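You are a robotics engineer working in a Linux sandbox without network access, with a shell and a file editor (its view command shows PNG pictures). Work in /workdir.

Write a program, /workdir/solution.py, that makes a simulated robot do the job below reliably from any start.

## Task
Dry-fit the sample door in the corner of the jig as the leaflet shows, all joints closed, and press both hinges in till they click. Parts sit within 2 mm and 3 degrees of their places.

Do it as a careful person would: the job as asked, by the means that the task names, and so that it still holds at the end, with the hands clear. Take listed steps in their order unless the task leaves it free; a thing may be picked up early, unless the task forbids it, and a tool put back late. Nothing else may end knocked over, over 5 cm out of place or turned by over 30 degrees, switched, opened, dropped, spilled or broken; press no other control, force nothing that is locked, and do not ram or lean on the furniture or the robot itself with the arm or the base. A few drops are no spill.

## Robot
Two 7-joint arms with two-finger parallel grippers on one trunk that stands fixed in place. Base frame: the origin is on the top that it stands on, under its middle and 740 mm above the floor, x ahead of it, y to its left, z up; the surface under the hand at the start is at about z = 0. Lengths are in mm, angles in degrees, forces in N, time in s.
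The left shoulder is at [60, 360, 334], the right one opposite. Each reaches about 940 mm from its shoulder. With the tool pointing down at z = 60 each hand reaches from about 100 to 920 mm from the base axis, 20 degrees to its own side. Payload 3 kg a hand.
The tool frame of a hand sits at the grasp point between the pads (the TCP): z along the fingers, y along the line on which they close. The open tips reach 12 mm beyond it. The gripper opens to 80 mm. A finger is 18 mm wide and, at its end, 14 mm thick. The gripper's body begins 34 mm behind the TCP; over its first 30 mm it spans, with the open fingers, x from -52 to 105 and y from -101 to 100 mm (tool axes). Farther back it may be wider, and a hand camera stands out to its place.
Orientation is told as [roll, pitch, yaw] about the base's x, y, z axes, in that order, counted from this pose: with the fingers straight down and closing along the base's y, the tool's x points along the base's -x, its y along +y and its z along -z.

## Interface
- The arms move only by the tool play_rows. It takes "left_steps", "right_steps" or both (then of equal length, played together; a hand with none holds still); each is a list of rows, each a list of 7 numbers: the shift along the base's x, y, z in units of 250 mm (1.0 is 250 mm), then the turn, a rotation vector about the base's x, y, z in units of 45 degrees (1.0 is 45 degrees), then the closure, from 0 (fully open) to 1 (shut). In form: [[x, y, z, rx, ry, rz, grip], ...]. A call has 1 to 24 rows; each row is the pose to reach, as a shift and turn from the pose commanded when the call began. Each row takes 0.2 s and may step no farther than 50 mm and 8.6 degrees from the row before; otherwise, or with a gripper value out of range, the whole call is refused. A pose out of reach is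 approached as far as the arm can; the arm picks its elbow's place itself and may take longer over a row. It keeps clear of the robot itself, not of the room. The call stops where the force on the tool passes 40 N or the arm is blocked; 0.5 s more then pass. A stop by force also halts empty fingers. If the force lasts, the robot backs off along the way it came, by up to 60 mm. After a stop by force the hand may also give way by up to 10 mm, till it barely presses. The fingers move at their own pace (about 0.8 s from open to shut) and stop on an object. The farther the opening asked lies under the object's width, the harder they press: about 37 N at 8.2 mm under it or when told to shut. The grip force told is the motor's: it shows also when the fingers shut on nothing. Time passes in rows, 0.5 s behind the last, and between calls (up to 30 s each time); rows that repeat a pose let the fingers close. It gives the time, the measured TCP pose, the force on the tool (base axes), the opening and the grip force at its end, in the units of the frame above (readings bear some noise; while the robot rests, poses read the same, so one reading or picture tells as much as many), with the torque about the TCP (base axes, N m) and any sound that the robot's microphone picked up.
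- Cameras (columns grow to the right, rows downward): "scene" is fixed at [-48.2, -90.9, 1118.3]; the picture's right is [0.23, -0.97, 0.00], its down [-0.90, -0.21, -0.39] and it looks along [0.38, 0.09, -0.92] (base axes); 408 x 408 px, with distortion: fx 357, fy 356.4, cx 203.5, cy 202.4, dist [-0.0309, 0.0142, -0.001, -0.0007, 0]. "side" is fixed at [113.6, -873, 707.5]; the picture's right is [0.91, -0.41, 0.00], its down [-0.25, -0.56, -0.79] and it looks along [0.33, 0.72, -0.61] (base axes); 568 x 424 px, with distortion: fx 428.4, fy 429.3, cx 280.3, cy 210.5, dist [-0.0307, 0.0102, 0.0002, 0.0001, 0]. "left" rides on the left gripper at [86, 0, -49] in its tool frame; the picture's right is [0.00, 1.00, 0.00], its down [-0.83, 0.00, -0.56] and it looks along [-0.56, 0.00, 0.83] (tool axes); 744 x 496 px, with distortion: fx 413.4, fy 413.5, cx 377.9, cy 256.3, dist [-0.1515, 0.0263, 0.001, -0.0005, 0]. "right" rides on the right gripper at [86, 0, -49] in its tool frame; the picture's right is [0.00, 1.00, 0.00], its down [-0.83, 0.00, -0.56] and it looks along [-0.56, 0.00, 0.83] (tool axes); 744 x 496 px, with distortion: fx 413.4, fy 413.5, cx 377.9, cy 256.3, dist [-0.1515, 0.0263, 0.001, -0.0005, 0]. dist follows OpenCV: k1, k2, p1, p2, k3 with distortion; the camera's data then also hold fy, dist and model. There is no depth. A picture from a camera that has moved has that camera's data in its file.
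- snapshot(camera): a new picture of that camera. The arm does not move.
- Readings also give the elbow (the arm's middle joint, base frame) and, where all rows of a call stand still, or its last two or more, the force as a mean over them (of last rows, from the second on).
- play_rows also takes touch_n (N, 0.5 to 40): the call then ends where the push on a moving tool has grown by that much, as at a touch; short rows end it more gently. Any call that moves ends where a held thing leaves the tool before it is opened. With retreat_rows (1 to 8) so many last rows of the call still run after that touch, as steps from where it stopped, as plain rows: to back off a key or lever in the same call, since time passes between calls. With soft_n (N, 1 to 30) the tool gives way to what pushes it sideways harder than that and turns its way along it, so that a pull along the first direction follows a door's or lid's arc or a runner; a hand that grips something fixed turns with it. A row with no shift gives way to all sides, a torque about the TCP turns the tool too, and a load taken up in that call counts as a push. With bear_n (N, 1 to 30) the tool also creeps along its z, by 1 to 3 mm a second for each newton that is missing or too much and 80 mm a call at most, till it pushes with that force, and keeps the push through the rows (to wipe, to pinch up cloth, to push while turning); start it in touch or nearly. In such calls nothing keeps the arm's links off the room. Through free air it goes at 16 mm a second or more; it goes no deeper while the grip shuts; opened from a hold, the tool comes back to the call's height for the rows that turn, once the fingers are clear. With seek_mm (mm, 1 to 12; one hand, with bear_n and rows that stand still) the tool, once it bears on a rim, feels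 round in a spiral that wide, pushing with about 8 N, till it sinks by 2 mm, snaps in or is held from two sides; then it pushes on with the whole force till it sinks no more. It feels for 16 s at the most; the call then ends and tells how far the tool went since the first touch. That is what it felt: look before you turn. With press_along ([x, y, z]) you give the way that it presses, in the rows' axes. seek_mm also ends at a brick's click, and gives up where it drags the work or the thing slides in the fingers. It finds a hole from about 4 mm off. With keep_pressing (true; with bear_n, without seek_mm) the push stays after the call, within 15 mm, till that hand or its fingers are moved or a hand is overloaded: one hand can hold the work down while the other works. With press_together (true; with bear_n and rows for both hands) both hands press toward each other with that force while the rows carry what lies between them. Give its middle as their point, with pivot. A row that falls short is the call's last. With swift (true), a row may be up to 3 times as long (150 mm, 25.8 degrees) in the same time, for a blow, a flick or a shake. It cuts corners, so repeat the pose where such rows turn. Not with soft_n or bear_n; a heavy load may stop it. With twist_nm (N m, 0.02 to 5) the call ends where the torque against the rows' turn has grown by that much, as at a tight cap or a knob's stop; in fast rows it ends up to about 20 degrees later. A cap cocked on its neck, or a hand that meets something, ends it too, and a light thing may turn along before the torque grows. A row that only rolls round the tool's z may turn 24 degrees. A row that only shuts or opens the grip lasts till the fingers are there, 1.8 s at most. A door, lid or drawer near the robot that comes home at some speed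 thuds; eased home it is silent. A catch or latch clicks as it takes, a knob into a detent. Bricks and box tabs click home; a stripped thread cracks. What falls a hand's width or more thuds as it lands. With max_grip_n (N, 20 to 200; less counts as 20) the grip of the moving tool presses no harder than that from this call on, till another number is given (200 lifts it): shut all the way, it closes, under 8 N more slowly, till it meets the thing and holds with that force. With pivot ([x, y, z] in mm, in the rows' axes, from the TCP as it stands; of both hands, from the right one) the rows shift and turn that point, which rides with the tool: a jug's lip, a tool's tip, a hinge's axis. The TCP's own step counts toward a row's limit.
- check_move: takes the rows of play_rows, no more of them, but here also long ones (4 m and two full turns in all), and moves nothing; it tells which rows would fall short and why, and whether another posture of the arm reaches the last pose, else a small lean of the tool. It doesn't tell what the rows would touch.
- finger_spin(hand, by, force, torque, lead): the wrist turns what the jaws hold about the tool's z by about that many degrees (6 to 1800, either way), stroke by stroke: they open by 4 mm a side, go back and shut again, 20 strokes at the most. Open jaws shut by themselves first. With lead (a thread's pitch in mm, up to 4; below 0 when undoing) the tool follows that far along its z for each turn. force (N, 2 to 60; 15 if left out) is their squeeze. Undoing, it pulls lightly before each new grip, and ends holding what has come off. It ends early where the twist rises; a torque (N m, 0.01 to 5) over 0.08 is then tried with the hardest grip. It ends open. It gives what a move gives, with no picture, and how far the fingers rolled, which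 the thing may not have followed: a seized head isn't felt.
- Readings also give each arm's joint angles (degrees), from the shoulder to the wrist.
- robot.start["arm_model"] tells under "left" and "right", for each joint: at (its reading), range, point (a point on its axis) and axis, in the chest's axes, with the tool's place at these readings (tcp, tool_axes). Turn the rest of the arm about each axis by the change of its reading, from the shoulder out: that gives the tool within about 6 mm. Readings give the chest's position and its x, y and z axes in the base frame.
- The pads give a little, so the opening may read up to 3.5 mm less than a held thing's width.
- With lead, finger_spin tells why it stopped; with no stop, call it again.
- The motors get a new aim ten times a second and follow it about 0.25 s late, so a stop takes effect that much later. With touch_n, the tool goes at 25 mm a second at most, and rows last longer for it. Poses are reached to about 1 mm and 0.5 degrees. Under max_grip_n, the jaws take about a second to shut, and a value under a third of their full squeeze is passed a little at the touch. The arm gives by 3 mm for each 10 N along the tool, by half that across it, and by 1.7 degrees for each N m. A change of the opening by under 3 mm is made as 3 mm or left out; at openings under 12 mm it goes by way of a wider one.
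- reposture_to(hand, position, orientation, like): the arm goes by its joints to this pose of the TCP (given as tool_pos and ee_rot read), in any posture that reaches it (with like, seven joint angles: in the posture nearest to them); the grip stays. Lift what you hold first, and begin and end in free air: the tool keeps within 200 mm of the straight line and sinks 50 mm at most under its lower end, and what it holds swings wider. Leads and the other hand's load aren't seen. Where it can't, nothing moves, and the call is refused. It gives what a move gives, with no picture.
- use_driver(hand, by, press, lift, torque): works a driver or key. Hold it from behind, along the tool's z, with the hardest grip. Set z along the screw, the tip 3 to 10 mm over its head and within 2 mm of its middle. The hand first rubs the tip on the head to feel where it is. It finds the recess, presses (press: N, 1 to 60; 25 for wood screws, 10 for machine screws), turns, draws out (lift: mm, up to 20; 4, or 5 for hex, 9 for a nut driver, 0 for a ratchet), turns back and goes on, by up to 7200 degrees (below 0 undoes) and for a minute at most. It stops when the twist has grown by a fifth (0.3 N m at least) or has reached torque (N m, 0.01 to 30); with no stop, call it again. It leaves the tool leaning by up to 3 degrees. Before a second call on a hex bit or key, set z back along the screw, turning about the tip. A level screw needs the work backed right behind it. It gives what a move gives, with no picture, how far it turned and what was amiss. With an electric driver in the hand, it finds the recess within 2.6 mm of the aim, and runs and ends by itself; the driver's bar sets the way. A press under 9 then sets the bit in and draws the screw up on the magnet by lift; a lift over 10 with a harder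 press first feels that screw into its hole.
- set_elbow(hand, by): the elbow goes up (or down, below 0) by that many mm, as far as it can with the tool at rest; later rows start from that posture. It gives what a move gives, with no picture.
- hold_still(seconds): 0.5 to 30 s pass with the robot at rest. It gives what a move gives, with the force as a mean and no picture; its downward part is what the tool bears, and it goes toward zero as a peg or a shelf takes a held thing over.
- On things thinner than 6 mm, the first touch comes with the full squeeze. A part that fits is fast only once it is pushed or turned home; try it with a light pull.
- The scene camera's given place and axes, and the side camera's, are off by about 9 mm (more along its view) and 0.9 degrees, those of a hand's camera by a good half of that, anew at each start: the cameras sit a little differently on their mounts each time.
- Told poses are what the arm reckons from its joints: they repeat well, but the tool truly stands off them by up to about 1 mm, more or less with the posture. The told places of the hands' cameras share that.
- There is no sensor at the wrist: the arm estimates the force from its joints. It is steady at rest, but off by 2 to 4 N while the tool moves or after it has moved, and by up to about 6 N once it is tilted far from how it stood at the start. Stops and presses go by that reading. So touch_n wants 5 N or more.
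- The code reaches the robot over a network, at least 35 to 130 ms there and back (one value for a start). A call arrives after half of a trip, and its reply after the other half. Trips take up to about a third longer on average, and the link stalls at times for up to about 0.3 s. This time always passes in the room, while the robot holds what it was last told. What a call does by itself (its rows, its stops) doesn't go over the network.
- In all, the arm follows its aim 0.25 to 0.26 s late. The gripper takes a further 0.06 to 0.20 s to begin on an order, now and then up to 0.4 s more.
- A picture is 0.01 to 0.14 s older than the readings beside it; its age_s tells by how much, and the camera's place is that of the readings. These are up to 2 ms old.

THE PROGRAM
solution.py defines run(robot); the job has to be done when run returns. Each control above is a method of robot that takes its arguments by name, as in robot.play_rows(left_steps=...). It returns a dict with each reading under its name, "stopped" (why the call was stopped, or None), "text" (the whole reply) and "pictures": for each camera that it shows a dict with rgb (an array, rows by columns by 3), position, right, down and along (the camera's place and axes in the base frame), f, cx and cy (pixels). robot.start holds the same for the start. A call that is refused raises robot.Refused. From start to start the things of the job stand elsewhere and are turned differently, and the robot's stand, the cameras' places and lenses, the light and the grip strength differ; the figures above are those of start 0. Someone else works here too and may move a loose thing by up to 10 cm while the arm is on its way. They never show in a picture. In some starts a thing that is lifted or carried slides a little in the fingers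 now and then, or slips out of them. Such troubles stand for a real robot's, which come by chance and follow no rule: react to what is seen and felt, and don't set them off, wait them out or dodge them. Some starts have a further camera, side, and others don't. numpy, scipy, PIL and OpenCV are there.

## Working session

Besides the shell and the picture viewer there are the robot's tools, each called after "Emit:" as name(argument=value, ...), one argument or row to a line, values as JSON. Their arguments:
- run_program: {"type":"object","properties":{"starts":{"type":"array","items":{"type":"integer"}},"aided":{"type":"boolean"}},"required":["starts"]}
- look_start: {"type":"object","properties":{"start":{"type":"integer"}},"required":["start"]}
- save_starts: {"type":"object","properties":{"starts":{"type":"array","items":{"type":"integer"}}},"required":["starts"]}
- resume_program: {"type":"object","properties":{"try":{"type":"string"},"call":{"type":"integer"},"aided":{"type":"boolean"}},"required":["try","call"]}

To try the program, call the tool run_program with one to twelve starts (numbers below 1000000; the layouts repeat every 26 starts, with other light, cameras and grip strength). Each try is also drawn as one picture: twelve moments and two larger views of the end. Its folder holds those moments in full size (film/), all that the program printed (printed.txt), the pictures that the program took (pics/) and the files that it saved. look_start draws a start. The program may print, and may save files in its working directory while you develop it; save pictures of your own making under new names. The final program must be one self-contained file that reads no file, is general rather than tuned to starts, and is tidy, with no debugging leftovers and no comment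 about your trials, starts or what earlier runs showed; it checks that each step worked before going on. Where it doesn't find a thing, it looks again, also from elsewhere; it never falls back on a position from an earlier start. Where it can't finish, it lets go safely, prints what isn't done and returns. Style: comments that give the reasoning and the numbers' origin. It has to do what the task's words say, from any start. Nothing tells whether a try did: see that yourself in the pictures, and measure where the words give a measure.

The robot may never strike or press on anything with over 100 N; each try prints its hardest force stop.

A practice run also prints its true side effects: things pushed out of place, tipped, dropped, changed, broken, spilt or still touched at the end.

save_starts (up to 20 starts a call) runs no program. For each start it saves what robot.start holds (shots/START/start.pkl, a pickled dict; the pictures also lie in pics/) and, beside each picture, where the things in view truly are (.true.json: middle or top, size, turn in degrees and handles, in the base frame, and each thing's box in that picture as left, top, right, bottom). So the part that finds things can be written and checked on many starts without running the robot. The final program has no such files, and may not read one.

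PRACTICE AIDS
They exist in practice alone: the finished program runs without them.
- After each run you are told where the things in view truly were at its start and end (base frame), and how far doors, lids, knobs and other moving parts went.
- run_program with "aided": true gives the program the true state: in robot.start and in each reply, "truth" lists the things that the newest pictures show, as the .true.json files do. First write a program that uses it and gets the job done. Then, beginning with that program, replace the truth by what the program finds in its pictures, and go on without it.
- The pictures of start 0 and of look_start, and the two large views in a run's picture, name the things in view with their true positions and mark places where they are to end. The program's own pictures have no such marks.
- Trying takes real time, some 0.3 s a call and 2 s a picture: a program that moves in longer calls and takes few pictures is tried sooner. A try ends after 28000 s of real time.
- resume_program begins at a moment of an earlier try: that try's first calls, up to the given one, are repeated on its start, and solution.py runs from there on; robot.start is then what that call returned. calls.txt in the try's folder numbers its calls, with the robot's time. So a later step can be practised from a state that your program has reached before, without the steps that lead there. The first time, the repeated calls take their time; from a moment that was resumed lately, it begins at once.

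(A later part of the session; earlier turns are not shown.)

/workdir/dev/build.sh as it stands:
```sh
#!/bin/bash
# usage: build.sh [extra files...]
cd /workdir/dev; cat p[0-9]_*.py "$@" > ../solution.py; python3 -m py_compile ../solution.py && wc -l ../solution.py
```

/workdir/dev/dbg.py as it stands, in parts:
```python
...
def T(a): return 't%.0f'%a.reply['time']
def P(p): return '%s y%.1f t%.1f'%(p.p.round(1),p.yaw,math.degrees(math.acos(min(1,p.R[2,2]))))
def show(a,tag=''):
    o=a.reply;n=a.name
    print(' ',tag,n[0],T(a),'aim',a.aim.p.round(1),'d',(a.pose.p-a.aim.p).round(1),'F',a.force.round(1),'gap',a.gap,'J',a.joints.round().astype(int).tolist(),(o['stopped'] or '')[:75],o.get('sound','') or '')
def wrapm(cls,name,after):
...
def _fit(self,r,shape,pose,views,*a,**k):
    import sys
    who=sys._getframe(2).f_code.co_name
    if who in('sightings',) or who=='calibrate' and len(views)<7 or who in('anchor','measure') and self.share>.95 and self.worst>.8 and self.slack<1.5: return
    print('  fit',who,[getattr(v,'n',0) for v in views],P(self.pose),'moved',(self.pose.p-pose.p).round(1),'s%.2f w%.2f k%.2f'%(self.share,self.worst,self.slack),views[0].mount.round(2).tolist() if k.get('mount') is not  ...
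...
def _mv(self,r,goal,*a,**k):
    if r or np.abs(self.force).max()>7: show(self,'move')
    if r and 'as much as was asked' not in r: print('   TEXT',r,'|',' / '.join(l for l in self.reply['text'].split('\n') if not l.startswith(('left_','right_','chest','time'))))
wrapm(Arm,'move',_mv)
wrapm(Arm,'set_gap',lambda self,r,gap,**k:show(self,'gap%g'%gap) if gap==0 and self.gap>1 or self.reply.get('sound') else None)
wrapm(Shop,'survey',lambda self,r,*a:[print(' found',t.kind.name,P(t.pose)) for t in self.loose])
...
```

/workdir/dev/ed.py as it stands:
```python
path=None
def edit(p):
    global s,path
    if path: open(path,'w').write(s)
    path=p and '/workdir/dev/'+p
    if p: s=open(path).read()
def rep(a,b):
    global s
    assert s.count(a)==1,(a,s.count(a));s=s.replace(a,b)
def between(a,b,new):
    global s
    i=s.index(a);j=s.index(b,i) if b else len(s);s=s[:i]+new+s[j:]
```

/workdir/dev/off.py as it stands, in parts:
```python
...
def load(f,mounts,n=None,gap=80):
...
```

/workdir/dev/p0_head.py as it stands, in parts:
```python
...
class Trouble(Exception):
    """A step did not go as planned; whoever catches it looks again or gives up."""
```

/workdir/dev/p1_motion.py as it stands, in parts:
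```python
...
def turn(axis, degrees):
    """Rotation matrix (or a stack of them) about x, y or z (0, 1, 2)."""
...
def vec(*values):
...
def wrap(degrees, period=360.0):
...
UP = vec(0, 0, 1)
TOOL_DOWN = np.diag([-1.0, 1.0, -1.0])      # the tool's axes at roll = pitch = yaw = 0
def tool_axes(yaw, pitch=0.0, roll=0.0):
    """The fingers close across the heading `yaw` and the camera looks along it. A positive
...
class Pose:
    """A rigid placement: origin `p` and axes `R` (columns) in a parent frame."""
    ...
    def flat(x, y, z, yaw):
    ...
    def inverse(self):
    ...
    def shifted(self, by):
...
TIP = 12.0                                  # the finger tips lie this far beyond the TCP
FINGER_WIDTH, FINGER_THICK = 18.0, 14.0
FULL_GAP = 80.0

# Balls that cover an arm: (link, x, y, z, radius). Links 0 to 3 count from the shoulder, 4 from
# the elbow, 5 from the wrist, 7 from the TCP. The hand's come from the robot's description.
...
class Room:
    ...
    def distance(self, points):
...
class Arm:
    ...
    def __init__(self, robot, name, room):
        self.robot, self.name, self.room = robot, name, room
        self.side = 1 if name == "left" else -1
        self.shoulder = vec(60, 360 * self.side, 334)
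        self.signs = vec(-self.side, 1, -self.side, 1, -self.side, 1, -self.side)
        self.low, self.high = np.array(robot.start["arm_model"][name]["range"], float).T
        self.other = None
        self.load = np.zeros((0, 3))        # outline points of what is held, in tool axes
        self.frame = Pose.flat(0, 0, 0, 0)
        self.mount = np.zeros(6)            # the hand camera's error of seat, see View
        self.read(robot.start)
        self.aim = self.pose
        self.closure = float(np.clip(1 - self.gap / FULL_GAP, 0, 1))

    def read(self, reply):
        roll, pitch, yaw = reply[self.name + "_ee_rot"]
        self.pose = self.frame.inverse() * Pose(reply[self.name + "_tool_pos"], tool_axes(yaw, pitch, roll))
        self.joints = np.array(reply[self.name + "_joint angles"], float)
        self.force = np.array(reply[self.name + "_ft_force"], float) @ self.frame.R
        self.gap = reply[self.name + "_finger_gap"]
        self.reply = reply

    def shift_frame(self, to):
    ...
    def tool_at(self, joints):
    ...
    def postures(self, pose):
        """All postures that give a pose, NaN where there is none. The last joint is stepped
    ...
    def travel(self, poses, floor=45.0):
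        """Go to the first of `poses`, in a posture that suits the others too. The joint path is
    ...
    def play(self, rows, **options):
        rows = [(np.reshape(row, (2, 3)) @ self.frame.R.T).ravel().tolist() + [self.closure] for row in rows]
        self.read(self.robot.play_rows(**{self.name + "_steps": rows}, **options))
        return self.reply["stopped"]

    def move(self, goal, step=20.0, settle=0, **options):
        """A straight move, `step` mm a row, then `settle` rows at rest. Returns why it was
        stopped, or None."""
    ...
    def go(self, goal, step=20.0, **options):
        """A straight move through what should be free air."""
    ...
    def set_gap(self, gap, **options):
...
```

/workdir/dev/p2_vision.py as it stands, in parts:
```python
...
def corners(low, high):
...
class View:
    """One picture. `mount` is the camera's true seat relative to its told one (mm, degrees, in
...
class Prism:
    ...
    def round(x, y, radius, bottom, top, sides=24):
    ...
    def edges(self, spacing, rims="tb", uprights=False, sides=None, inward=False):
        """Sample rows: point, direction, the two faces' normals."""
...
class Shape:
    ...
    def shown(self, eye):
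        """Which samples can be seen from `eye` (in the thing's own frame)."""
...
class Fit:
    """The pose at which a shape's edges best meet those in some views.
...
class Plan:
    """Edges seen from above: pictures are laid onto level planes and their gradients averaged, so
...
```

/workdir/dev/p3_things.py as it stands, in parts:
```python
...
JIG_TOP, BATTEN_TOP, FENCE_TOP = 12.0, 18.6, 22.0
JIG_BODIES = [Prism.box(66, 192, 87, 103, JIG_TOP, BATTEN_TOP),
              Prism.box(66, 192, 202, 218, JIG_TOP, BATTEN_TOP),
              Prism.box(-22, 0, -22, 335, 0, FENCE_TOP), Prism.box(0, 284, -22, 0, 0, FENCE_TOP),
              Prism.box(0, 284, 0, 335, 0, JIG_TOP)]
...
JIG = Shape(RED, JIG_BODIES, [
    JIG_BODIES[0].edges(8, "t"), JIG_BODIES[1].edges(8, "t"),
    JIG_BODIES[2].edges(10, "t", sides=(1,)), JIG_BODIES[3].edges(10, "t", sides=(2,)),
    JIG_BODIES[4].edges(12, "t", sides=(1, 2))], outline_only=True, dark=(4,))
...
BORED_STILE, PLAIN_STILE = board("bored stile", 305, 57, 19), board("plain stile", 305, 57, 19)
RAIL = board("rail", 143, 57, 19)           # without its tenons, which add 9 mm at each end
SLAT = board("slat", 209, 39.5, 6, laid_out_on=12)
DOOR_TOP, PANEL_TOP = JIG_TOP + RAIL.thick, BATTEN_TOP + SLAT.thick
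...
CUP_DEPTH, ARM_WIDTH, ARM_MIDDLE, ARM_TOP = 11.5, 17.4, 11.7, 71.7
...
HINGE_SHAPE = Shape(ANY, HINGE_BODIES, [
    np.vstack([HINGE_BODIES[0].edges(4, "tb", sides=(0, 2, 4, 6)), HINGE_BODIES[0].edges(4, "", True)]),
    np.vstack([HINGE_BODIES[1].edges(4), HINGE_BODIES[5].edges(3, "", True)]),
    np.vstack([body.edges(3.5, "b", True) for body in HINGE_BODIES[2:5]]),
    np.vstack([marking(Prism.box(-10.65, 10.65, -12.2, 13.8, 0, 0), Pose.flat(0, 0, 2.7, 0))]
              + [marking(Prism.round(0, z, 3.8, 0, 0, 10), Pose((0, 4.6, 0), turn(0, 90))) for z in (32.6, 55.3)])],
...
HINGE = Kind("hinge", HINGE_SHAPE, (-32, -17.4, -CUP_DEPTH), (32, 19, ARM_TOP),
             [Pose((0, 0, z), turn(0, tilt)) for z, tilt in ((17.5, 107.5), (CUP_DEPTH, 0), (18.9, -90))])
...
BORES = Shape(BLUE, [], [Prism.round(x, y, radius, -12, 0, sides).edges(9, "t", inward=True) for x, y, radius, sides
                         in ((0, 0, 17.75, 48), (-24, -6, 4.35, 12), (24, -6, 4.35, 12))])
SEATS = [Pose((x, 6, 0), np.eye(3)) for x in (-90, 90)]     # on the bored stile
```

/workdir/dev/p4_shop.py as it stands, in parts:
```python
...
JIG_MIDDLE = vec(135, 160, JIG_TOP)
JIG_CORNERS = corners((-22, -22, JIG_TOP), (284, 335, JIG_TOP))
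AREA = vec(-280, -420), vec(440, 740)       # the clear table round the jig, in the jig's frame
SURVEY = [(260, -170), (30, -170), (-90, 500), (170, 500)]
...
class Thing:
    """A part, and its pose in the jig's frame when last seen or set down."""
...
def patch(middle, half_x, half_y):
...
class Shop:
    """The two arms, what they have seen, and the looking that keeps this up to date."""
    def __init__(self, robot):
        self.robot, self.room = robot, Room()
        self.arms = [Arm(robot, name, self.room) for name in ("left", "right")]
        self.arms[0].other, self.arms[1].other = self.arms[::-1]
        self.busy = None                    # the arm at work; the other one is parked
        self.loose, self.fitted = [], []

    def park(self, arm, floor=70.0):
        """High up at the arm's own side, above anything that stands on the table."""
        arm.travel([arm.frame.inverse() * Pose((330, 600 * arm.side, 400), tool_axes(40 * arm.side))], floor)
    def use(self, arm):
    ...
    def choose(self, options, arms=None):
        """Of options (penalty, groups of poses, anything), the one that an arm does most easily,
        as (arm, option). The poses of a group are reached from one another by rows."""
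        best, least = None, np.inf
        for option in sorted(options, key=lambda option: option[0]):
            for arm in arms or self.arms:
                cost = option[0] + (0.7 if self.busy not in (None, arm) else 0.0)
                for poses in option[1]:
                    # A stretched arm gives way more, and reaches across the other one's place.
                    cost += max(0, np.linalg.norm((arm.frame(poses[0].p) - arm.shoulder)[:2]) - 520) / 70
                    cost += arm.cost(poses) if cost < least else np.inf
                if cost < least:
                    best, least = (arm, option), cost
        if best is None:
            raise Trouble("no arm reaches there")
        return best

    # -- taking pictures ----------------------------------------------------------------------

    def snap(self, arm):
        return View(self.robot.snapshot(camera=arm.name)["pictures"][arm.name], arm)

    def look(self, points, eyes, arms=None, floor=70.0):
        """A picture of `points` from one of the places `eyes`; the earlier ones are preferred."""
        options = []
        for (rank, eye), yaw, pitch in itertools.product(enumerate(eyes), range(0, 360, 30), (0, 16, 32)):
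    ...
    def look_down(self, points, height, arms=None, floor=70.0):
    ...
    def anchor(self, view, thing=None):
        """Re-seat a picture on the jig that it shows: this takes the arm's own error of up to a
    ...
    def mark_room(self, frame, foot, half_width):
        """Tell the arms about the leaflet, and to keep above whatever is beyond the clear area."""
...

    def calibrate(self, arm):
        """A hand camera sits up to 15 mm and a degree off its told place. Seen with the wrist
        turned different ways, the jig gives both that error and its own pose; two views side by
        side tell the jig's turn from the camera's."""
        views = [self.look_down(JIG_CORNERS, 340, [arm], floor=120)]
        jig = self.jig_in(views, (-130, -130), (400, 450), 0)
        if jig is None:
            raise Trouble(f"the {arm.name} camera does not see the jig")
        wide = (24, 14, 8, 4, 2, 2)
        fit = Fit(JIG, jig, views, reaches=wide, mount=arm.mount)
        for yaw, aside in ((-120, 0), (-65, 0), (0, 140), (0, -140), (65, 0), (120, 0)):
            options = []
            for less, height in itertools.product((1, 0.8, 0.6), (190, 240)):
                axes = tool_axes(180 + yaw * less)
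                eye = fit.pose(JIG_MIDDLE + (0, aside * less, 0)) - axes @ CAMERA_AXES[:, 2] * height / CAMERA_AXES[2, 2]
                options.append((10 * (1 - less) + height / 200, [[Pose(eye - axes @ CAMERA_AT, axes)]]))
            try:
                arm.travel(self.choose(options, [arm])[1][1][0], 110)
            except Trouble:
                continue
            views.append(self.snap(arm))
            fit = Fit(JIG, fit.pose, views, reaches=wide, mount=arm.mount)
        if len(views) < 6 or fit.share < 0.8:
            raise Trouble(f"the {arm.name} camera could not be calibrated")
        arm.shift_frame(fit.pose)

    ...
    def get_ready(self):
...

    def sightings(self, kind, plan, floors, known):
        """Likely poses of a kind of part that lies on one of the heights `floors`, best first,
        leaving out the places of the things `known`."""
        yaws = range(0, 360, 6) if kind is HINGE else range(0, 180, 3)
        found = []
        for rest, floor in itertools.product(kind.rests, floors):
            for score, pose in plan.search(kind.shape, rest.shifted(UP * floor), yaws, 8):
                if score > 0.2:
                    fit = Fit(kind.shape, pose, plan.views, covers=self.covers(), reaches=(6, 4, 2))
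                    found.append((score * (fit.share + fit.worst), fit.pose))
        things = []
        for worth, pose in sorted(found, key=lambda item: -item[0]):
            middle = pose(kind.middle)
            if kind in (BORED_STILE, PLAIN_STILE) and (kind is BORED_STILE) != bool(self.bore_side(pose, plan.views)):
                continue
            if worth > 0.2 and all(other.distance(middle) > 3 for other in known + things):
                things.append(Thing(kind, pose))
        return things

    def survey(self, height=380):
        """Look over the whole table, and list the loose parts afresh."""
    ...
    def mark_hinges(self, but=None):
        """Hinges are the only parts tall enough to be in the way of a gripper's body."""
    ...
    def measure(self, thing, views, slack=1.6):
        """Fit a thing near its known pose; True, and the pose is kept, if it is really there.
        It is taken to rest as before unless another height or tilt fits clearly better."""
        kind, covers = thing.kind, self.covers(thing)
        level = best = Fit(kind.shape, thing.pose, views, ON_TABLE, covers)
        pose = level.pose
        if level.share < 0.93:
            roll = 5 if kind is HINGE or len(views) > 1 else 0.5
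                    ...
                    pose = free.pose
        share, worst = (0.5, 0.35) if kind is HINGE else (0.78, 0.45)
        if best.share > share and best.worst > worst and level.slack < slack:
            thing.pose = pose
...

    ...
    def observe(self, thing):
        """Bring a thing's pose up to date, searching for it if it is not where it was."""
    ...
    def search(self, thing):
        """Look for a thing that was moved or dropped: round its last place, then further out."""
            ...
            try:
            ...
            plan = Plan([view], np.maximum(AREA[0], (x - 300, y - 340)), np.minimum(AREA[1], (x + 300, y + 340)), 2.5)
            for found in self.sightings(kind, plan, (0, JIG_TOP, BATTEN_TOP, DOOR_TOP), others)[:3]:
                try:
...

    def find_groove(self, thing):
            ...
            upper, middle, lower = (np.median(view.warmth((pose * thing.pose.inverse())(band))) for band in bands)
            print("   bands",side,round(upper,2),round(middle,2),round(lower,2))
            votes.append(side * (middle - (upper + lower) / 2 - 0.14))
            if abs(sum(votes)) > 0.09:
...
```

```bash
cd /workdir; cp -r dev /tmp/dev_011; cat > dev/p5_job.py <<'EOF'

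# ---------------------------------------------------------------------------------------------
# The job
# ---------------------------------------------------------------------------------------------

HOVER = 75.0                # above a grip: the camera then sees a board's sides and one end
TOUCH = 9.0                 # N; safely over the 2 to 6 N by which the force reading drifts
HARDEST_PRESS = 32.0        # N; a push fit needs up to 25 N, and the robot stops itself at 40 N
ATTEMPTS = 14               # looks and actions allowed for one part
NEAR, NEAR_ENOUGH = 0.7, 1.4                # mm aimed for and mm accepted, of the 2 mm allowed
PANEL_MIDDLE = vec(128.5, 152.5, PANEL_TOP)


class Step:
    """One part of the leaflet's sequence. `place` is its pose in the finished door. It is laid
    down at the offset `way[0]` from there and slid along the further offsets. An offset below zero
    lies beyond a stop: the arm gives 1.5 mm for 10 N, so the joint is closed with about 10 N."""

    def __init__(self, name, kind, x, y, yaw, way):
        self.name, self.kind, self.way = name, kind, np.array(way, float)
        self.place = Pose.flat(x, y, PANEL_TOP if kind is SLAT else DOOR_TOP, yaw)

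    def at(self, offset):
        return self.place.shifted((*offset, 0))

    def error(self, pose):
        """Offset (x, y, z) of a pose from the place, and its turn in degrees."""
        return pose.p - self.place.p, wrap(pose.yaw - self.place.yaw, 180 if self.kind is SLAT else 360)

    def off(self, pose, limit):
        """Whether a pose is off by over `limit` along x and along y. A slat cannot be pulled back,
        and need not be: the bottoms of the grooves keep it within 2 mm of its place."""
        offset, yaw = self.error(pose)
        off = (offset[:2] > limit) | (offset[:2] < (-2 if self.kind is SLAT else -limit))
        off[0] |= abs(yaw) > limit or abs(offset[2]) > 1.5
        return off


# The door is 257 by 305 mm, with the 40 mm slats centred in it. The grooves are a good millimetre
# deeper than the slats need, so the slats and the second rail are set by measure and not against a
# stop. Slats are laid a finger's thickness apart; the last one must still touch the battens.
STEPS = ([Step("bored stile", BORED_STILE, 28.5, 152.5, 90, [(4.5, 14), (1, 4), (-1.5, -1.5)]),
          Step("first rail", RAIL, 128.5, 28.5, 180, [(23, 12), (14, -0.3), (-1.5, -1.2)])]
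         + [Step(f"slat {k + 1}", SLAT, 68.2 + 40 * k, 152.4, 90, [(gap, 20), (gap, 0)])
            for k, gap in enumerate((27, 23, 23, 19.5))]
         + [Step("second rail", RAIL, 128.5, 276.5, 0, [(23, 25), (13, 17), (0.4, 17), (0.4, 0), (-1.2, 0)]),
            Step("plain stile", PLAIN_STILE, 228.5, 152.5, -90, [(29, 12), (16, -0.3), (-2, -1.2)])])


def above(pose, height=HOVER):
    return pose.shifted(UP * height)


def pinch(x, depth, yaw, pitch):
    """A grip across a board, in the board's frame, with the tips `depth` under its top face."""
    lowest = TIP * math.cos(math.radians(pitch)) + FINGER_WIDTH / 2 * abs(math.sin(math.radians(pitch)))
    return Pose((x, 0, lowest - depth), tool_axes(yaw, pitch))


def floor_under(hinge):
    return min(hinge(np.c_[body.outline, np.full(len(body.outline), z)])[:, 2].min()
               for body in HINGE_BODIES for z in (body.bottom, body.top))


def arm_way(hinge):
    """The heading in which a lying hinge's arm points."""
    return math.degrees(math.atan2(hinge.R[1, 2], hinge.R[0, 2]))


def lying_grip(hinge, along, heading, pitch, lowest):
    """A grip on a lying hinge's arm, `along` mm from the flange, in the hinge's frame. The heading
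    counts from the way the arm points; the TCP stays `lowest` above the floor."""
    point = hinge((0, ARM_MIDDLE, along))
    point[2] = max(point[2], floor_under(hinge) + lowest)
    return hinge.inverse() * Pose(point, tool_axes(arm_way(hinge) + heading, pitch))


def tilted_grip(hinge):
    """The hand leans over the arm's tip by 47 degrees: its body then just clears the floor."""
    return lying_grip(hinge, ARM_TOP - 13, 0, 47, 18)


def upright_grip(heading, pitch):
    """From above. At the heading 90 the camera sees the flange and, past it, the bores."""
    return Pose((0, ARM_MIDDLE, ARM_TOP - 13), tool_axes(heading, pitch))


class Joiner(Shop):
    """Puts the door together. Each part is looked at, the action that its state calls for is
    done, and it is looked at again, until it lies in its place."""

    def __init__(self, robot):
        super().__init__(robot)
        self.held = None                    # the thing in the busy hand, and the grip on it
        self.to_do = [step.name for step in STEPS] + ["first hinge", "second hinge", "last check"]

    # -- gripping -----------------------------------------------------------------------------

    def finger_room(self, thing, tool, width):
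        """How far each finger may open beyond `width` and still be as far off the neighbours."""
        others = [other for other in self.loose + self.fitted if other is not thing]
        for spare in (4, 3, 2.2, 1.6):
            points = tool([(x, side * (width / 2 + y), TIP) for side in (1, -1) for x in (-9, 0, 9)
                           for y in np.linspace(2, FINGER_THICK + 2 * spare, 4)])
            if all(body.distance(points).min() > 0 for body in others + JIG_BODIES):
                return spare
        return 1.5

    def grip_option(self, thing, grip, width, penalty, goal, askew=0):
        """An option for `choose`: gripping a thing and bringing it to the pose `goal`. Jaws that
        come `askew` turn the thing to themselves as they shut."""
        tool = Pose(thing.pose(grip.p), turn(2, askew) @ thing.pose.R @ grip.R)
        spare = self.finger_room(thing, tool, width)
        return (penalty + (4 - spare) ** 2, [[above(pose), pose] for pose in (tool, goal * grip)],
                thing.pose.inverse() * tool, grip, width + 2 * spare)

    def close_on(self, arm, tool, width, opening):
        """Come down to a grip with the jaws at `opening`, shut them and check the width held."""
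        arm.closure = 1 - opening / FULL_GAP
        arm.go(above(tool, 22), settle=1)
        if arm.move(tool, 10, touch_n=TOUCH):
            raise Trouble("the fingers met something on their way down")
        arm.set_gap(0)
        if not width - 6 < arm.gap < width + 2:
            raise Trouble("the grip missed")

    def take(self, thing, options, width):
        """Grip a thing in the best of some ways, after a last look from just above it. Returns
        the arm, the grip and where the hand is to bring it."""
        arm, (_, (poses, (_, put)), approach, grip, opening) = self.choose(options)
        self.use(arm)
        arm.travel(poses)
        arm.set_gap(FULL_GAP)
        if not self.measure(thing, [self.snap(arm)], slack=np.inf):
            raise Trouble(f"the {thing.kind.name} is not where it was")
        self.close_on(arm, thing.pose * approach, width, opening)
        return arm, grip, put

    def carry(self, arm, thing, grip, put, height, floor=45.0):
        """Lift what the hand grips and bring it `height` above `put`."""
        arm.load, self.held = grip.inverse()(thing.kind.outline), (thing, grip)
        arm.go(above(arm.aim, 55), 12)
        arm.travel([above(put, height), put], floor)
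        if arm.gap < 5:
            raise Trouble(f"the {thing.kind.name} has slipped out")

    def set_down(self, arm, put, press):
        """Lower what is held till it lies. It may have slid down in the fingers by some mm."""
        arm.go(above(put, 20), 12)
        if not arm.move(above(put, 6), 4, touch_n=TOUCH):
            arm.move(above(put, -press), 1.5, touch_n=TOUCH)
        if arm.pose.p[2] > put.p[2] + 8:
            raise Trouble("something is in the way where a part is to be set down")

    def let_go(self, arm, spare):
        arm.load, self.held = NO_LOAD, None
        arm.set_gap(min(FULL_GAP, arm.gap + 1 + 2 * spare))
        arm.go(above(arm.aim, 12), 12)
        arm.go(above(arm.aim, HOVER - 12), 35)

    def recover(self):
        """After a setback: put down what is still held, right where it is, and rise clear."""
        self.setbacks += 1
        arm = self.busy
        if self.held:
            thing, grip = self.held
            if arm.gap > 5 and arm.force[2] < TOUCH:
                arm.move(above(arm.aim, -arm.pose(arm.load)[:, 2].min() - 3), 3, touch_n=TOUCH)
            thing.pose = arm.pose * grip.inverse()
            arm.load, self.held = NO_LOAD, None
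        if arm.closure > 0.99 and arm.gap > 2:
            arm.set_gap(min(FULL_GAP, arm.gap + 6))
        arm.move(above(arm.aim, max(5, 130 - arm.aim.p[2])), 20)

    # -- boards -------------------------------------------------------------------------------

    def lay(self, thing, step):
        """Carry a board to the jig. The frame's parts are held by their top 8 mm, so that the
        fingers clear fence and battens. A slat goes on into the rail's groove before it is let
        go, since the last one would tip off the battens' ends."""
        kind, options = thing.kind, []
        for x, yaw, pitch in itertools.product((0, -15, 15, -30, 30, -45, 45), (0, 180), (0, 12, -10, 24)):
            # Near a slat's middle the fingers go down between the battens, elsewhere they may not.
            depth = 8 if kind is not SLAT else 8.5 if abs(x) <= 15 else 5
            penalty = abs(pitch) / 5 + (x / 25) ** 2 + 3 * (depth < 8)
            for flip in (0, 180) if kind is SLAT else (0,):
                options.append(self.grip_option(thing, pinch(x, depth, yaw, pitch), kind.width, penalty,
                                                step.at(step.way[0]) * Pose.flat(0, 0, 0, flip)))
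        arm, grip, put = self.take(thing, options, kind.width)
        self.carry(arm, thing, grip, put, 40)
        self.set_down(arm, put, 0.5)
        if kind is SLAT:
            arm.move(arm.aim.shifted((*(step.way[1] - step.way[0]), 0)), 3, touch_n=TOUCH)
        laid = arm.pose * grip.inverse()
        thing.pose = Pose.flat(*laid.p[:2], step.place.p[2], laid.yaw)
        self.let_go(arm, 1.5 if kind is SLAT else 2.2)

    def slide(self, thing, step, trim, afresh=False):
        """Slide a part of the frame home, held by its top 4.6 mm: the fingers pass over the slats.
        A joint that has jammed is first drawn open, and closed `afresh`."""
        offset = step.error(thing.pose)[0][:2]
        options = [self.grip_option(thing, pinch(x, 4.6, yaw, pitch), thing.kind.width,
                                    abs(pitch) / 3 + (x / 15) ** 2, step.place)
                   for x, yaw, pitch in itertools.product((0, -20, 20), (0, 180), (0, 12))]
        arm, (_, (poses, _), _, grip, opening) = self.choose(options)
        self.use(arm)
        arm.travel(poses)
        self.close_on(arm, thing.pose * grip, thing.kind.width, opening)
        for stop in step.way[-2:0:-1] if afresh else ():
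            offset = np.maximum(offset, stop)
            arm.move(step.at(offset) * grip, 3, touch_n=20)
        for stop in step.way[1:-1]:
            if (offset > stop + 1).any():
                offset = np.minimum(offset, stop)
                arm.move(step.at(offset + trim) * grip, 4, touch_n=20)
        arm.move(step.at(step.way[-1] + trim) * grip, 3, settle=2, touch_n=20)
        thing.pose = step.at(np.maximum(0, (arm.pose * grip.inverse()).p - step.place.p)[:2])
        self.let_go(arm, 2.2)

    def push(self, thing, step, axis, trim):
        """Push a slat or stile toward the back fence (axis 0) or the side fence (axis 1) with the
        fingers' edges. Along its side they are spread, which squares it."""
        offset, yaw = step.error(thing.pose)
        back = np.eye(3)[axis]
        half = (thing.kind.width, thing.kind.length)[axis] / 2 + FINGER_WIDTH / 2
        end = step.place.p + back * (half + trim[axis]) + (offset[0] * axis, 0, 0)
        end[2] = BATTEN_TOP - 1.5 + TIP
        run = back * (offset[axis] + 6 + 0.8 * abs(yaw))
        options = []
        for heading in (180 + 90 * axis, 90 * axis):
            tool = Pose(end, tool_axes(heading))
            options.append((float(heading < 180), [[above(tool.shifted(run)), tool.shifted(run), tool]]))
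        arm, (_, ((over, start, tool),)) = self.choose(options)
        self.use(arm)
        arm.travel([over, start, tool])
        arm.closure = 1 - (50, 0)[axis] / FULL_GAP
        arm.go(above(start, 22), settle=2)
        if arm.move(start, 10, touch_n=TOUCH):
            raise Trouble("the fingers met something on their way down")
        arm.move(tool, 3, settle=1, touch_n=15)
        offset[axis] = max(0, (arm.pose.p - end) @ back)
        thing.pose = step.at(offset[:2])
        arm.go(arm.aim.shifted(back * 4))
        arm.go(above(arm.aim), 35)

    def fit_board(self, thing, step):
        trim, aimed, nudges = np.zeros(2), np.zeros(2, bool), 0
        for _ in range(ATTEMPTS):
            try:
                self.observe(thing)
                offset, yaw = step.error(thing.pose)
                off = step.off(thing.pose, NEAR if nudges < 3 else NEAR_ENOUGH)
                if not off.any():
                    return
                # What is left after a slide or push is the arm's own error; the next one allows for it.
                trim -= np.where(aimed & (np.abs(offset[:2]) < 2.5), offset[:2], 0) * 0.7
                jammed = (aimed & (offset[:2] > 2.5)).any()
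                aimed[:] = False
                if not ((offset[:2] > -3).all() and (offset[:2] < step.way[0] + 12).all()
                        and abs(offset[2]) < 2.5 and abs(yaw) < 8):
                    self.lay(thing, step)
                    continue
                if step.kind is SLAT:
                    axis = int(offset[1] > (3 if off[0] else NEAR))
                    self.push(thing, step, axis, trim)
                    aimed[axis] = True
                else:
                    self.slide(thing, step, trim, jammed)
                    aimed[:] = True
                nudges += 1
            except Trouble:
                self.recover()
        raise Trouble(f"the {step.name} could not be fitted")

    def close_up(self):
        """Check the closed frame, and close again what later work has shifted. The slats are shut
        in by it. The bored stile is pushed, since its hinges leave no room for a grip."""
        frame = [(thing, step) for thing, step in zip(self.fitted, STEPS) if step.kind is not SLAT]
        for attempt in range(ATTEMPTS):
            try:
                view = self.look_down(DOOR_CORNERS, 300)
                self.anchor(view)
                if not all(self.measure(thing, [view], np.inf) for thing, _ in frame):
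                    raise Trouble("the door's frame is not clearly seen")
                off = [step.off(thing.pose, 1.0 if attempt < 4 else NEAR_ENOUGH) for thing, step in frame]
                if not np.any(off):
                    return
                # The plain stile drives all the others before it to the back fence.
                k = next((k for k in range(3) if off[k][1]), 3)
                if k == 0:
                    self.push(*frame[0], 1, vec(0, -1.2))
                else:
                    self.slide(*frame[k], np.zeros(2))
            except Trouble:
                self.recover()
        raise Trouble("the door's joints could not be closed")

    # -- hinges -------------------------------------------------------------------------------

    def stage(self, thing):
        """Bring a hinge from wherever it is to the middle of the door's panel. There is room there
        for the next grip, which there may not be beside the leaflet."""
        hinge, options = thing.pose, []
        if hinge.R[2, 2] > 0.9:
            place = Pose(PANEL_MIDDLE + UP * CUP_DEPTH, turn(2, 90))
            options = [self.grip_option(thing, upright_grip(heading, pitch), 36, abs(pitch) / 10, place)
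                       for heading, pitch in itertools.product(range(0, 360, 90), (0, 15, -15, 30))]
        for way in () if options else (90, -90):
            place = Pose(PANEL_MIDDLE + (0, -0.6 * way, hinge.p[2] - floor_under(hinge)),
                         turn(2, way - arm_way(hinge)) @ hinge.R)
            tilted = place * tilted_grip(place)
            later = min(arm.cost([above(tilted), tilted]) for arm in self.arms)
            for heading, askew, pitch in itertools.product((0, 180), (0, -18, 18, -36, 36), (0, 20, -10, 35)):
                options.append(self.grip_option(thing, lying_grip(hinge, 44, heading, pitch, 15 + abs(pitch) / 12),
                                                36, later + abs(askew) / 6 + abs(pitch) / 10, place, askew))
        arm, grip, put = self.take(thing, options, ARM_WIDTH)
        self.carry(arm, thing, grip, put, 45, 55)
        self.set_down(arm, put, 1.5)
        thing.pose = put * grip.inverse()
        self.let_go(arm, 12)

    def stand_up(self, thing):
        """Turn a staged hinge upright and stand it on a rail. The hand ends leaning the other
        way by 60 degrees, camera down, so the camera has to hang beyond the door's edge."""
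        side, options = np.sign(thing.pose.R[2, 1]), []
        for x, (y, yaw), askew in itertools.product((150, 110), ((280, 0), (25, 180)), (0, -25, 25)):
            stand = Pose.flat(x, y, DOOR_TOP + CUP_DEPTH, yaw + askew + 90 - 90 * side)
            options.append(self.grip_option(thing, tilted_grip(thing.pose), 36, abs(askew) / 12, stand))
        arm, grip, put = self.take(thing, options, ARM_WIDTH)
        self.carry(arm, thing, grip, put, 35, 55)
        self.set_down(arm, put, 1)
        thing.pose = put * grip.inverse()
        self.let_go(arm, 14)

    def line_up(self, arm, grip, seat):
        """Where the hand has to be for the held hinge to sit in its bores, from one picture that
        shows both. The hinge may have slid or swivelled between the pads."""
        view = self.snap(arm)
        held = max((Fit(HINGE_SHAPE, arm.pose * Pose((x, 0, z), np.eye(3)) * grip.inverse(), [view],
                        (5, 1, 5, 0.5, 3, 0.5), reaches=(14, 8, 5, 3), axes=arm.pose.R)
                    for x, z in itertools.product((0, -3, 3), (0, 5, 10))), key=lambda fit: fit.share)
        bores = Fit(BORES, seat, [view], (3, 3, 0, 0, 0, 1), [(held.pose, body) for body in HINGE_BODIES])
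        if held.share < 0.58 or bores.share < 0.7:
            raise Trouble("the hinge and its bores are not clearly seen")
        return bores.pose * held.pose.inverse() * arm.pose

    def insert(self, arm, put):
        """Lower a hinge into its bores. They are 0.7 mm wider than it is, so where it meets their
        rim it is tried that far to each side; feeling round under load would drag the door."""
        for aside in ((0, 0), (0.7, 0), (-0.7, 0), (0, 0.7), (0, -0.7)):
            over = put.shifted((*aside, CUP_DEPTH + 2.5))
            arm.go(over, 6, settle=1)
            arm.go(over.shifted((over.p - arm.pose.p) * (1, 1, 0)), settle=1)
            arm.move(above(arm.aim, -CUP_DEPTH), 1.5, touch_n=TOUCH)
            if arm.pose.p[2] < put.p[2] + 6:
                return
        raise Trouble("the hinge does not enter its bores")

    def press_in(self, thing, seat):
        """Take an upright hinge from above, put it into its bores unless it is there already, and
        bear on it about 4 N harder at a time. True once it has clicked."""
        options = [self.grip_option(thing, upright_grip(90, pitch), 36, abs(pitch) / 2, seat)
                   for pitch in (0, -10, 10, 20)]
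        arm, grip, put = self.take(thing, options, ARM_WIDTH)
        arm.clicked = False
        if np.linalg.norm(thing.pose.p - seat.p) > 6:
            self.carry(arm, thing, grip, put, 50, 55)
            arm.go(above(put, 28), 12)
            self.insert(arm, self.line_up(arm, grip, seat))
        thing.pose = seat
        for _ in range(20):
            if arm.clicked or arm.force[2] > HARDEST_PRESS or arm.move(above(arm.aim, -2), settle=1):
                break
        arm.move(arm.pose, 3, settle=1)     # unwinds the arm, which would else flick the door
        self.let_go(arm, 8)
        return arm.clicked

    def fit_hinge(self, thing, seat):
        self.mark_hinges(but=thing)
        for _ in range(ATTEMPTS):
            try:
                self.observe(thing)
                hinge = thing.pose
                try:
                    if hinge.R[2, 2] > 0.9:
                        if self.press_in(thing, seat):
                            return
                    elif abs(hinge.R[1, 2]) > 0.85 and np.abs(hinge((0, 0, 55)) - PANEL_MIDDLE)[:2].max() < 25:
                        self.stand_up(thing)
                    else:
                        self.stage(thing)
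                except OutOfReach:
                    self.setbacks += 1
                    self.stage(thing)
            except Trouble:
                self.recover()
        raise Trouble("a hinge could not be pressed in")

    # -- the whole ----------------------------------------------------------------------------

    def next_loose(self, kind):
        """The part of a kind that lies farthest from the robot: its camera then has free table
        to look at, and the hand passes over no stack on its way."""
        for height in (380, 300, 440, None):
            things = [thing for thing in self.loose if thing.kind is kind]
            if things:
                self.setbacks = 0
                return min(things, key=lambda thing: thing.pose.p[0])
            if height:
                self.survey(height)
        raise Trouble(f"no {kind.name} is to be seen")

    def done(self, thing):
        self.loose.remove(thing)
        self.fitted.append(thing)
        self.mark_hinges()
        self.to_do.pop(0)

    def build(self):
        self.get_ready()
        for step in STEPS:
            thing = self.next_loose(step.kind)
            self.fit_board(thing, step)
            self.done(thing)
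        self.close_up()
        for seat in SEATS:
            thing = self.next_loose(HINGE)
            self.fit_hinge(thing, self.fitted[0].pose * seat)
            self.done(thing)
        self.close_up()
        self.to_do.clear()

    def stand_back(self):
        """Put down whatever is held, and take the hand away from the work."""
        if self.busy:
            self.recover()
            self.park(self.busy)


def run(robot):
    joiner = Joiner(robot)
    for part in (joiner.build, joiner.stand_back):
        try:
            part()
        except Trouble as trouble:
            print(f"Stopped: {trouble}.")
    print("Not done: " + ", ".join(joiner.to_do) if joiner.to_do else "The door is closed and both hinges have clicked in.")
EOF
cat > /tmp/e.py <<'EOF'
exec(open('/workdir/dev/ed.py').read())
edit('p0_head.py')
s+='''

class OutOfReach(Trouble):
    """No arm has a posture for what was asked; nothing has moved."""
'''
edit('p1_motion.py')
rep("FULL_GAP = 80.0\n","FULL_GAP = 80.0\nNO_LOAD = np.zeros((0, 3))\n")
rep("self.load = np.zeros((0, 3))        # outline","self.load = NO_LOAD                 # outline")
rep("        self.read(robot.start)\n","        self.clicked = False\n        self.read(robot.start)\n")
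rep("        self.reply = reply\n","        self.clicked |= any(sound in str(reply.get(\"heard\")) for sound in (\"snap\", \"click\"))\n        self.reply = reply\n")
rep('''        self.read(self.robot.play_rows(**{self.name + "_steps": rows}, **options))
''','''        try:
            self.read(self.robot.play_rows(**{self.name + "_steps": rows}, **options))
        except self.robot.Refused as refusal:
            return f"refused: {refusal}"
''')
edit('p4_shop.py')
rep("JIG_CORNERS = ","DOOR_CORNERS = corners((-10, -10, DOOR_TOP), (270, 320, DOOR_TOP))\nJIG_CORNERS = ")
rep("        self.loose, self.fitted = [], []\n","""        self.loose, self.fitted = [], []
        self.setbacks = 0                   # on the present part; each makes choices vary more
        self.whim = np.random.default_rng(0)
""")
rep('''        for option in sorted(options, key=lambda option: option[0]):
            for arm in arms or self.arms:
                cost = option[0] + (0.7''','''        penalties = [option[0] + self.whim.uniform(0, 2 * self.setbacks) for option in options]
        for penalty, option in sorted(zip(penalties, options), key=lambda pair: pair[0]):
            for arm in arms or self.arms:
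                cost = penalty + (0.7''')
rep('raise Trouble("no arm reaches there")','raise OutOfReach("no arm reaches there")')
rep('''            print("   bands",side,round(upper,2),round(middle,2),round(lower,2))\n''','')
rep('''        share, worst = (0.5, 0.35) if kind is HINGE else (0.78, 0.45)
''','''        # Metal shows its edges less well; an upright hinge's flange all but hides its cup.
        share, worst = (0.78, 0.45) if kind is not HINGE else (0.58, 0.3 if pose.R[2, 2] < 0.9 else -1)
''')
rep('''                if score > 0.2:
''','''                if score > 0.2 and abs(self.ground(kind, pose, known) - floor) < 3.5 + kind.laid_out_on:
''')
rep('''    def sightings(''','''    def ground(self, kind, pose, things):
        """The height of the highest part of the jig, or of one of `things`, under a part."""
        points = pose([kind.middle + (x * kind.length, 0, z * kind.thick) for x in np.linspace(-0.4, 0.4, 9)
                       for z in ((0,) if kind is not HINGE or pose.R[2, 2] > 0.9 else (-0.35, 0.4))])
        tops = [(body, body.top) for body in JIG_BODIES]
        tops += [(thing, thing.pose.p[2]) for thing in things if thing.kind is not HINGE]
        return max([top for body, top in tops if body.distance(points * (1, 1, 0) + UP * (top - 1)).min() < 0] + [0])

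    def sightings(''')
rep("(0, JIG_TOP, BATTEN_TOP, DOOR_TOP)","(0, JIG_TOP, BATTEN_TOP, PANEL_TOP, DOOR_TOP)")
edit(None)
EOF
python3 /tmp/e.py; cat >> dev/dbg.py <<'EOF'
def _obs(self,r,t):
    k=len(self.fitted)
    if t.kind is HINGE: print(T(self.busy),'hinge',P(t.pose))
    else:
        o,y=STEPS[k].error(t.pose);print(T(self.busy),STEPS[k].name,'offset',o.round(2).tolist(),'yaw %.2f'%y,P(t.pose)[-5:])
wrapm(Shop,'observe',_obs)
wrapm(Joiner,'close_up',lambda self,r:print(T(self.busy),'CLOSED',[(s.error(t.pose)[0][:2].round(1).tolist(),round(s.error(t.pose)[1],1)) for t,s in zip(self.fitted,STEPS) if s.kind is not SLAT]))
wrapm(Joiner,'insert',lambda self,r,arm,put:show(arm,'inserted %s'%(arm.pose.p-put.p).round(1)))
wrapm(Joiner,'line_up',lambda self,r,arm,grip,seat:print('  lineup',(r.p-seat(grip.p)).round(1),P(r)))
wrapm(Arm,'read',lambda self,r,reply:reply.get('heard') and print('  HEARD',reply['heard'],T(self),self.force.round(1)))
for _n in ('lay','slide','push','stage','stand_up','press_in','search'):
    def _w(old,n):
        def new(self,*a,**k):
            print(' >',n,*[x for x in a[2:] if not isinstance(x,Pose)]);return old(self,*a,**k)
        return new
    setattr(Joiner,_n,_w(getattr(Joiner,_n),_n))
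EOF
python3 - <<'EOF'
s=open('/workdir/dev/dbg.py').read()
s=s.replace("if who in('sightings',) or","if who=='<genexpr>' and self.share<.58 or who in('sightings',) or who=='anchor' and self.shown.sum()==0 or")
s=s.replace("o.get('sound','') or ''","''").replace(" or self.reply.get('sound')","")
s=s.replace("    if r or np.abs(self.force).max()>7: show","    if r or np.abs(self.force).max()>12: show")
open('/workdir/dev/dbg.py','w').write(s)
EOF
dev/build.sh dbg.py; cat dev/truth.py; grep -o "row's line" -c runs/011_start0/printed.txt; grep -h -A1 "TEXT" runs/0{08,09,10,11}*/printed.txt | grep TEXT | cut -c1-330 | sort | uniq | head -5
```

```text
1617 ../solution.py
import json,glob,numpy as np
def things(s):
    out=[]
    for f in sorted(glob.glob(f'/workdir/shots/{s}/pics/*.true.json')):
        for t in json.load(open(f))['things']:
            if not any(u['name']==t['name'] and np.allclose(u['centre'],t['centre'],atol=2) for u in out): out.append(t)
    return out
0
   TEXT stopped in row 3 (right hand): the force on the tool passed its limit at 40 N (the readings are from after the stop); the commanded pose is now the measured one | right joints allow a turn about the tool's z of: [130.0, -280.0] / stops so far: 1, the hardest at 40 N / stopped in row 3 (right hand): the force on the tool 
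   TEXT stopped in row 6 (right hand): the force on the tool passed its limit at 40 N (the readings are from after the stop); the commanded pose is now the measured one | right joints allow a turn about the tool's z of: [210.0, -210.0] / stops so far: 2, the hardest at 40 N / stopped in row 6 (right hand): the force on the tool 
   TEXT stopped in row 6 (right hand): the force on the tool passed its limit at 40 N (the readings are from after the stop); the commanded pose is now the measured one | right joints allow a turn about the tool's z of: [220.0, -200.0] / stops so far: 1, the hardest at 40 N / stopped in row 6 (right hand): the force on the tool 
   TEXT time: 171.2
   TEXT time: 290.8
```

```bash
cd /workdir; cat > /tmp/e.py <<'EOF'
exec(open('/workdir/dev/ed.py').read())
edit('p4_shop.py')
between("    def ground(","    def sightings(",'''    def may_rest(self, kind, pose, floor, things):
        """Whether what is under a part, the jig or one of `things`, may hold it at the height `floor`.
        One picture alone does not tell a near thing from a far one well."""
        points = pose([kind.middle + (x * kind.length, 0, z * kind.thick) for x in np.linspace(-0.4, 0.4, 9)
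                       for z in ((0,) if kind is not HINGE or pose.R[2, 2] > 0.9 else (-0.35, 0.4))])
        tops = [(body, body.top) for body in JIG_BODIES]
        tops += [(thing, thing.pose.p[2]) for thing in things if thing.kind is not HINGE]
        under = np.max([top * (body.distance(points * (1, 1, 0) + UP * (top - 1)) < 0) for body, top in tops], 0)
        return under.min() - 3 < floor < max(under.max(), kind.laid_out_on) + 3

''')
rep("abs(self.ground(kind, pose, known) - floor) < 3.5 + kind.laid_out_on:","self.may_rest(kind, pose, floor, known):")
edit(None)
EOF
python3 /tmp/e.py; cat > dev/dry.py <<'EOF'
exec(open('/workdir/dev/off2.py').read());exec(open('/workdir/dev/truth.py').read())
S=int(sys.argv[1]);V=len(sys.argv)>2
st=pickle.load(open(f'/workdir/shots/{S}/start.pkl','rb'))
T0=things(S);leaf=[t for t in T0 if t['name']=='leaflet'][0]
(sc,jig),=Plan([View(st['pictures']['scene'])],(-50,-1000),(900,1000),4.).search(JIG,Pose.flat(0,0,0,0),180+np.arange(-30,31,3),1)
if sc<.25: jig=Pose.flat(leaf['centre'][0]-142,leaf['centre'][1]+159,0,180)
jig=Pose.flat(round(jig.p[0]/50)*50,round((leaf['centre'][1]+157-10)/50)*50+10,0,180)
class R:
    class Refused(Exception): pass
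    def __init__(s): s.start=st;s.o={k:v for k,v in st.items() if k!='pictures'};s.o.update(stopped=None,text='');s.t=0;s.width=0
    def put(s,a,pose,q):
        r,p,y=Rotation.from_matrix(pose.R@TOOL_DOWN).as_euler('xyz',degrees=True)
        s.o=dict(s.o);s.o.update({a.name+'_tool_pos':pose.p,a.name+'_ee_rot':[r,p,y],a.name+'_joint angles':q,'text':''});return s.o
    def reposture_to(s,hand,position,orientation,like):
        a=s.arms[hand];s.t+=1.7;return s.put(a,a.tool_at(np.array(like)),like)
    def play_rows(s,**k):
        n=[x for x in k if x.endswith('_steps')][0];a=s.arms[n[:-6]];rows=k[n];s.t+=.7+.2*len(rows)
        r=np.array(rows[-1]);base=a.frame*a.aim;goal=Pose(base.p+r[:3]*250,Rotation.from_rotvec(r[3:6]*45,degrees=True).as_matrix()@base.R)
        q=a.postures(a.frame.inverse()*goal);q=q[((q>a.low)&(q<a.high)).all(1)]
        if not len(q): print('   !! no posture for row',a.name,goal.p,sys._getframe(3).f_code.co_name);q=a.joints[None]
        q=q[np.abs(q-a.joints).max(1).argmin()]
        if np.abs(q-a.joints).max()>60: print('   !! jump',a.name,goal.p,sys._getframe(3).f_code.co_name)
        o=s.put(a,goal,q);o[a.name+'_finger_gap']=max(80*(1-r[6]),s.width)
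        if sys._getframe(3).f_code.co_name=='press_in': a.clicked=True
        return o
class FF:
    share=worst=1;slack=.3
    def __init__(s,shape,pose,*a,**k): s.pose=pose
class VV:
    def __init__(s,a): s.arm=a;s.told=a.pose
    def warmth(s,p): return np.zeros(len(p))
Fit=FF;Shop.snap=lambda self,a:VV(a);Shop.find_jig=lambda self:jig;Shop.jig_in=lambda *a:Pose.flat(0,0,0,0)
def fl(self):
    self.look(corners((-50,-110,0),(-170,420,240))[[0,2,5,7]],[vec(x,155,380) for x in (130,60,200)])
    c=Pose.flat(*leaf['centre'][:2],0,leaf['yaw']);self.mark_room(Pose.flat(0,0,0,0),c*Pose.flat(0,-96.5,0,0),213)
Shop.find_leaflet=fl
def sv(self,height=380):
    n=0
    for x,y in SURVEY:
        try: self.look_down(patch(vec(x,y,0),120,220),height);n+=1
        except Trouble: print('   !! no survey view',x,y)
    K={'bored stile':BORED_STILE,'plain stile':PLAIN_STILE,'door rail':RAIL,'beaded slat':SLAT,'cup hinge':HINGE};self.loose=[]
    for t in T0:
        k=K.get(t['name'])
        if k is HINGE:
            rest=HINGE.rests[0 if t['tilt']>100 else 1 if t['tilt']<20 else 2];p=Pose.flat(0,0,0,t['yaw'])*rest;p=p.shifted((t['centre']-p((0,.8,30)))*(1,1,0))
        elif k: p=Pose.flat(*t['centre'][:2],t['foot_top_z'][1],t['yaw'])
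        if k: self.loose.append(Thing(k,jig.inverse()*p))
    self.mark_hinges()
Shop.survey=sv
fg=Shop.find_groove
def fg2(self,t):
    p=t.pose;fg(self,t);t.pose=p
Shop.find_groove=fg2
co=Joiner.close_on
def co2(self,arm,tool,width,opening): self.robot.width=width-.5;co(self,arm,tool,width,opening)
Joiner.close_on=co2
lg=Joiner.let_go
def lg2(self,*a): lg(self,*a);self.robot.width=0
Joiner.let_go=lg2
ch=Shop.choose;log=[]
def ch2(self,options,arms=None):
    who=sys._getframe(1).f_code.co_name
    if who=='take': who=sys._getframe(2).f_code.co_name
    try: arm,o=ch(self,options,arms)
    except Trouble: log.append(who+':NONE');raise
    c=o[0]+sum(arm.cost(p) for p in o[1])
    if who not in('look','calibrate') or c>9: log.append('%s:%s%.0f'%(who[:3],arm.name[0],c))
    return arm,o
Shop.choose=ch2
_T=Trouble.__init__
def _tr(self,*a):
    _T(self,*a)
    if 'no arm' not in a[0]: log.append('<%s>'%a[0])
Trouble.__init__=_tr
ATTEMPTS=7
r=R();j=Joiner(r);r.arms={a.name:a for a in j.arms};t=time.time()
try: j.build();j.stand_back();e='OK'
except Trouble as x: e='FAIL %s'%x
print(S,jig.p[:2],e,'t%.0f cpu%.0f'%(r.t,time.time()-t),' '.join(log))
EOF
time python3 dev/dry.py 0; ls shots | tr '\n' ' '
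```

```text
0 [500. 110.] OK t741 cpu12 loo:r16 lay:l6 sli:l3 lay:l2 sli:l1 lay:r1 pus:r0 lay:r4 pus:r0 lay:r6 pus:r0 lay:r10 pus:r1 lay:r11 sli:r8 lay:l5 sli:l1 sta:r11 sta:r1 pre:r1 sta:r3 sta:r3 pre:r0
0 1 10 11 12 13 14 15 16 17 18 19 2 20 21 22 23 24 25 3 4 5 6 7 8 9 
real	0m12.770s
user	0m11.904s
sys	0m0.967s
```

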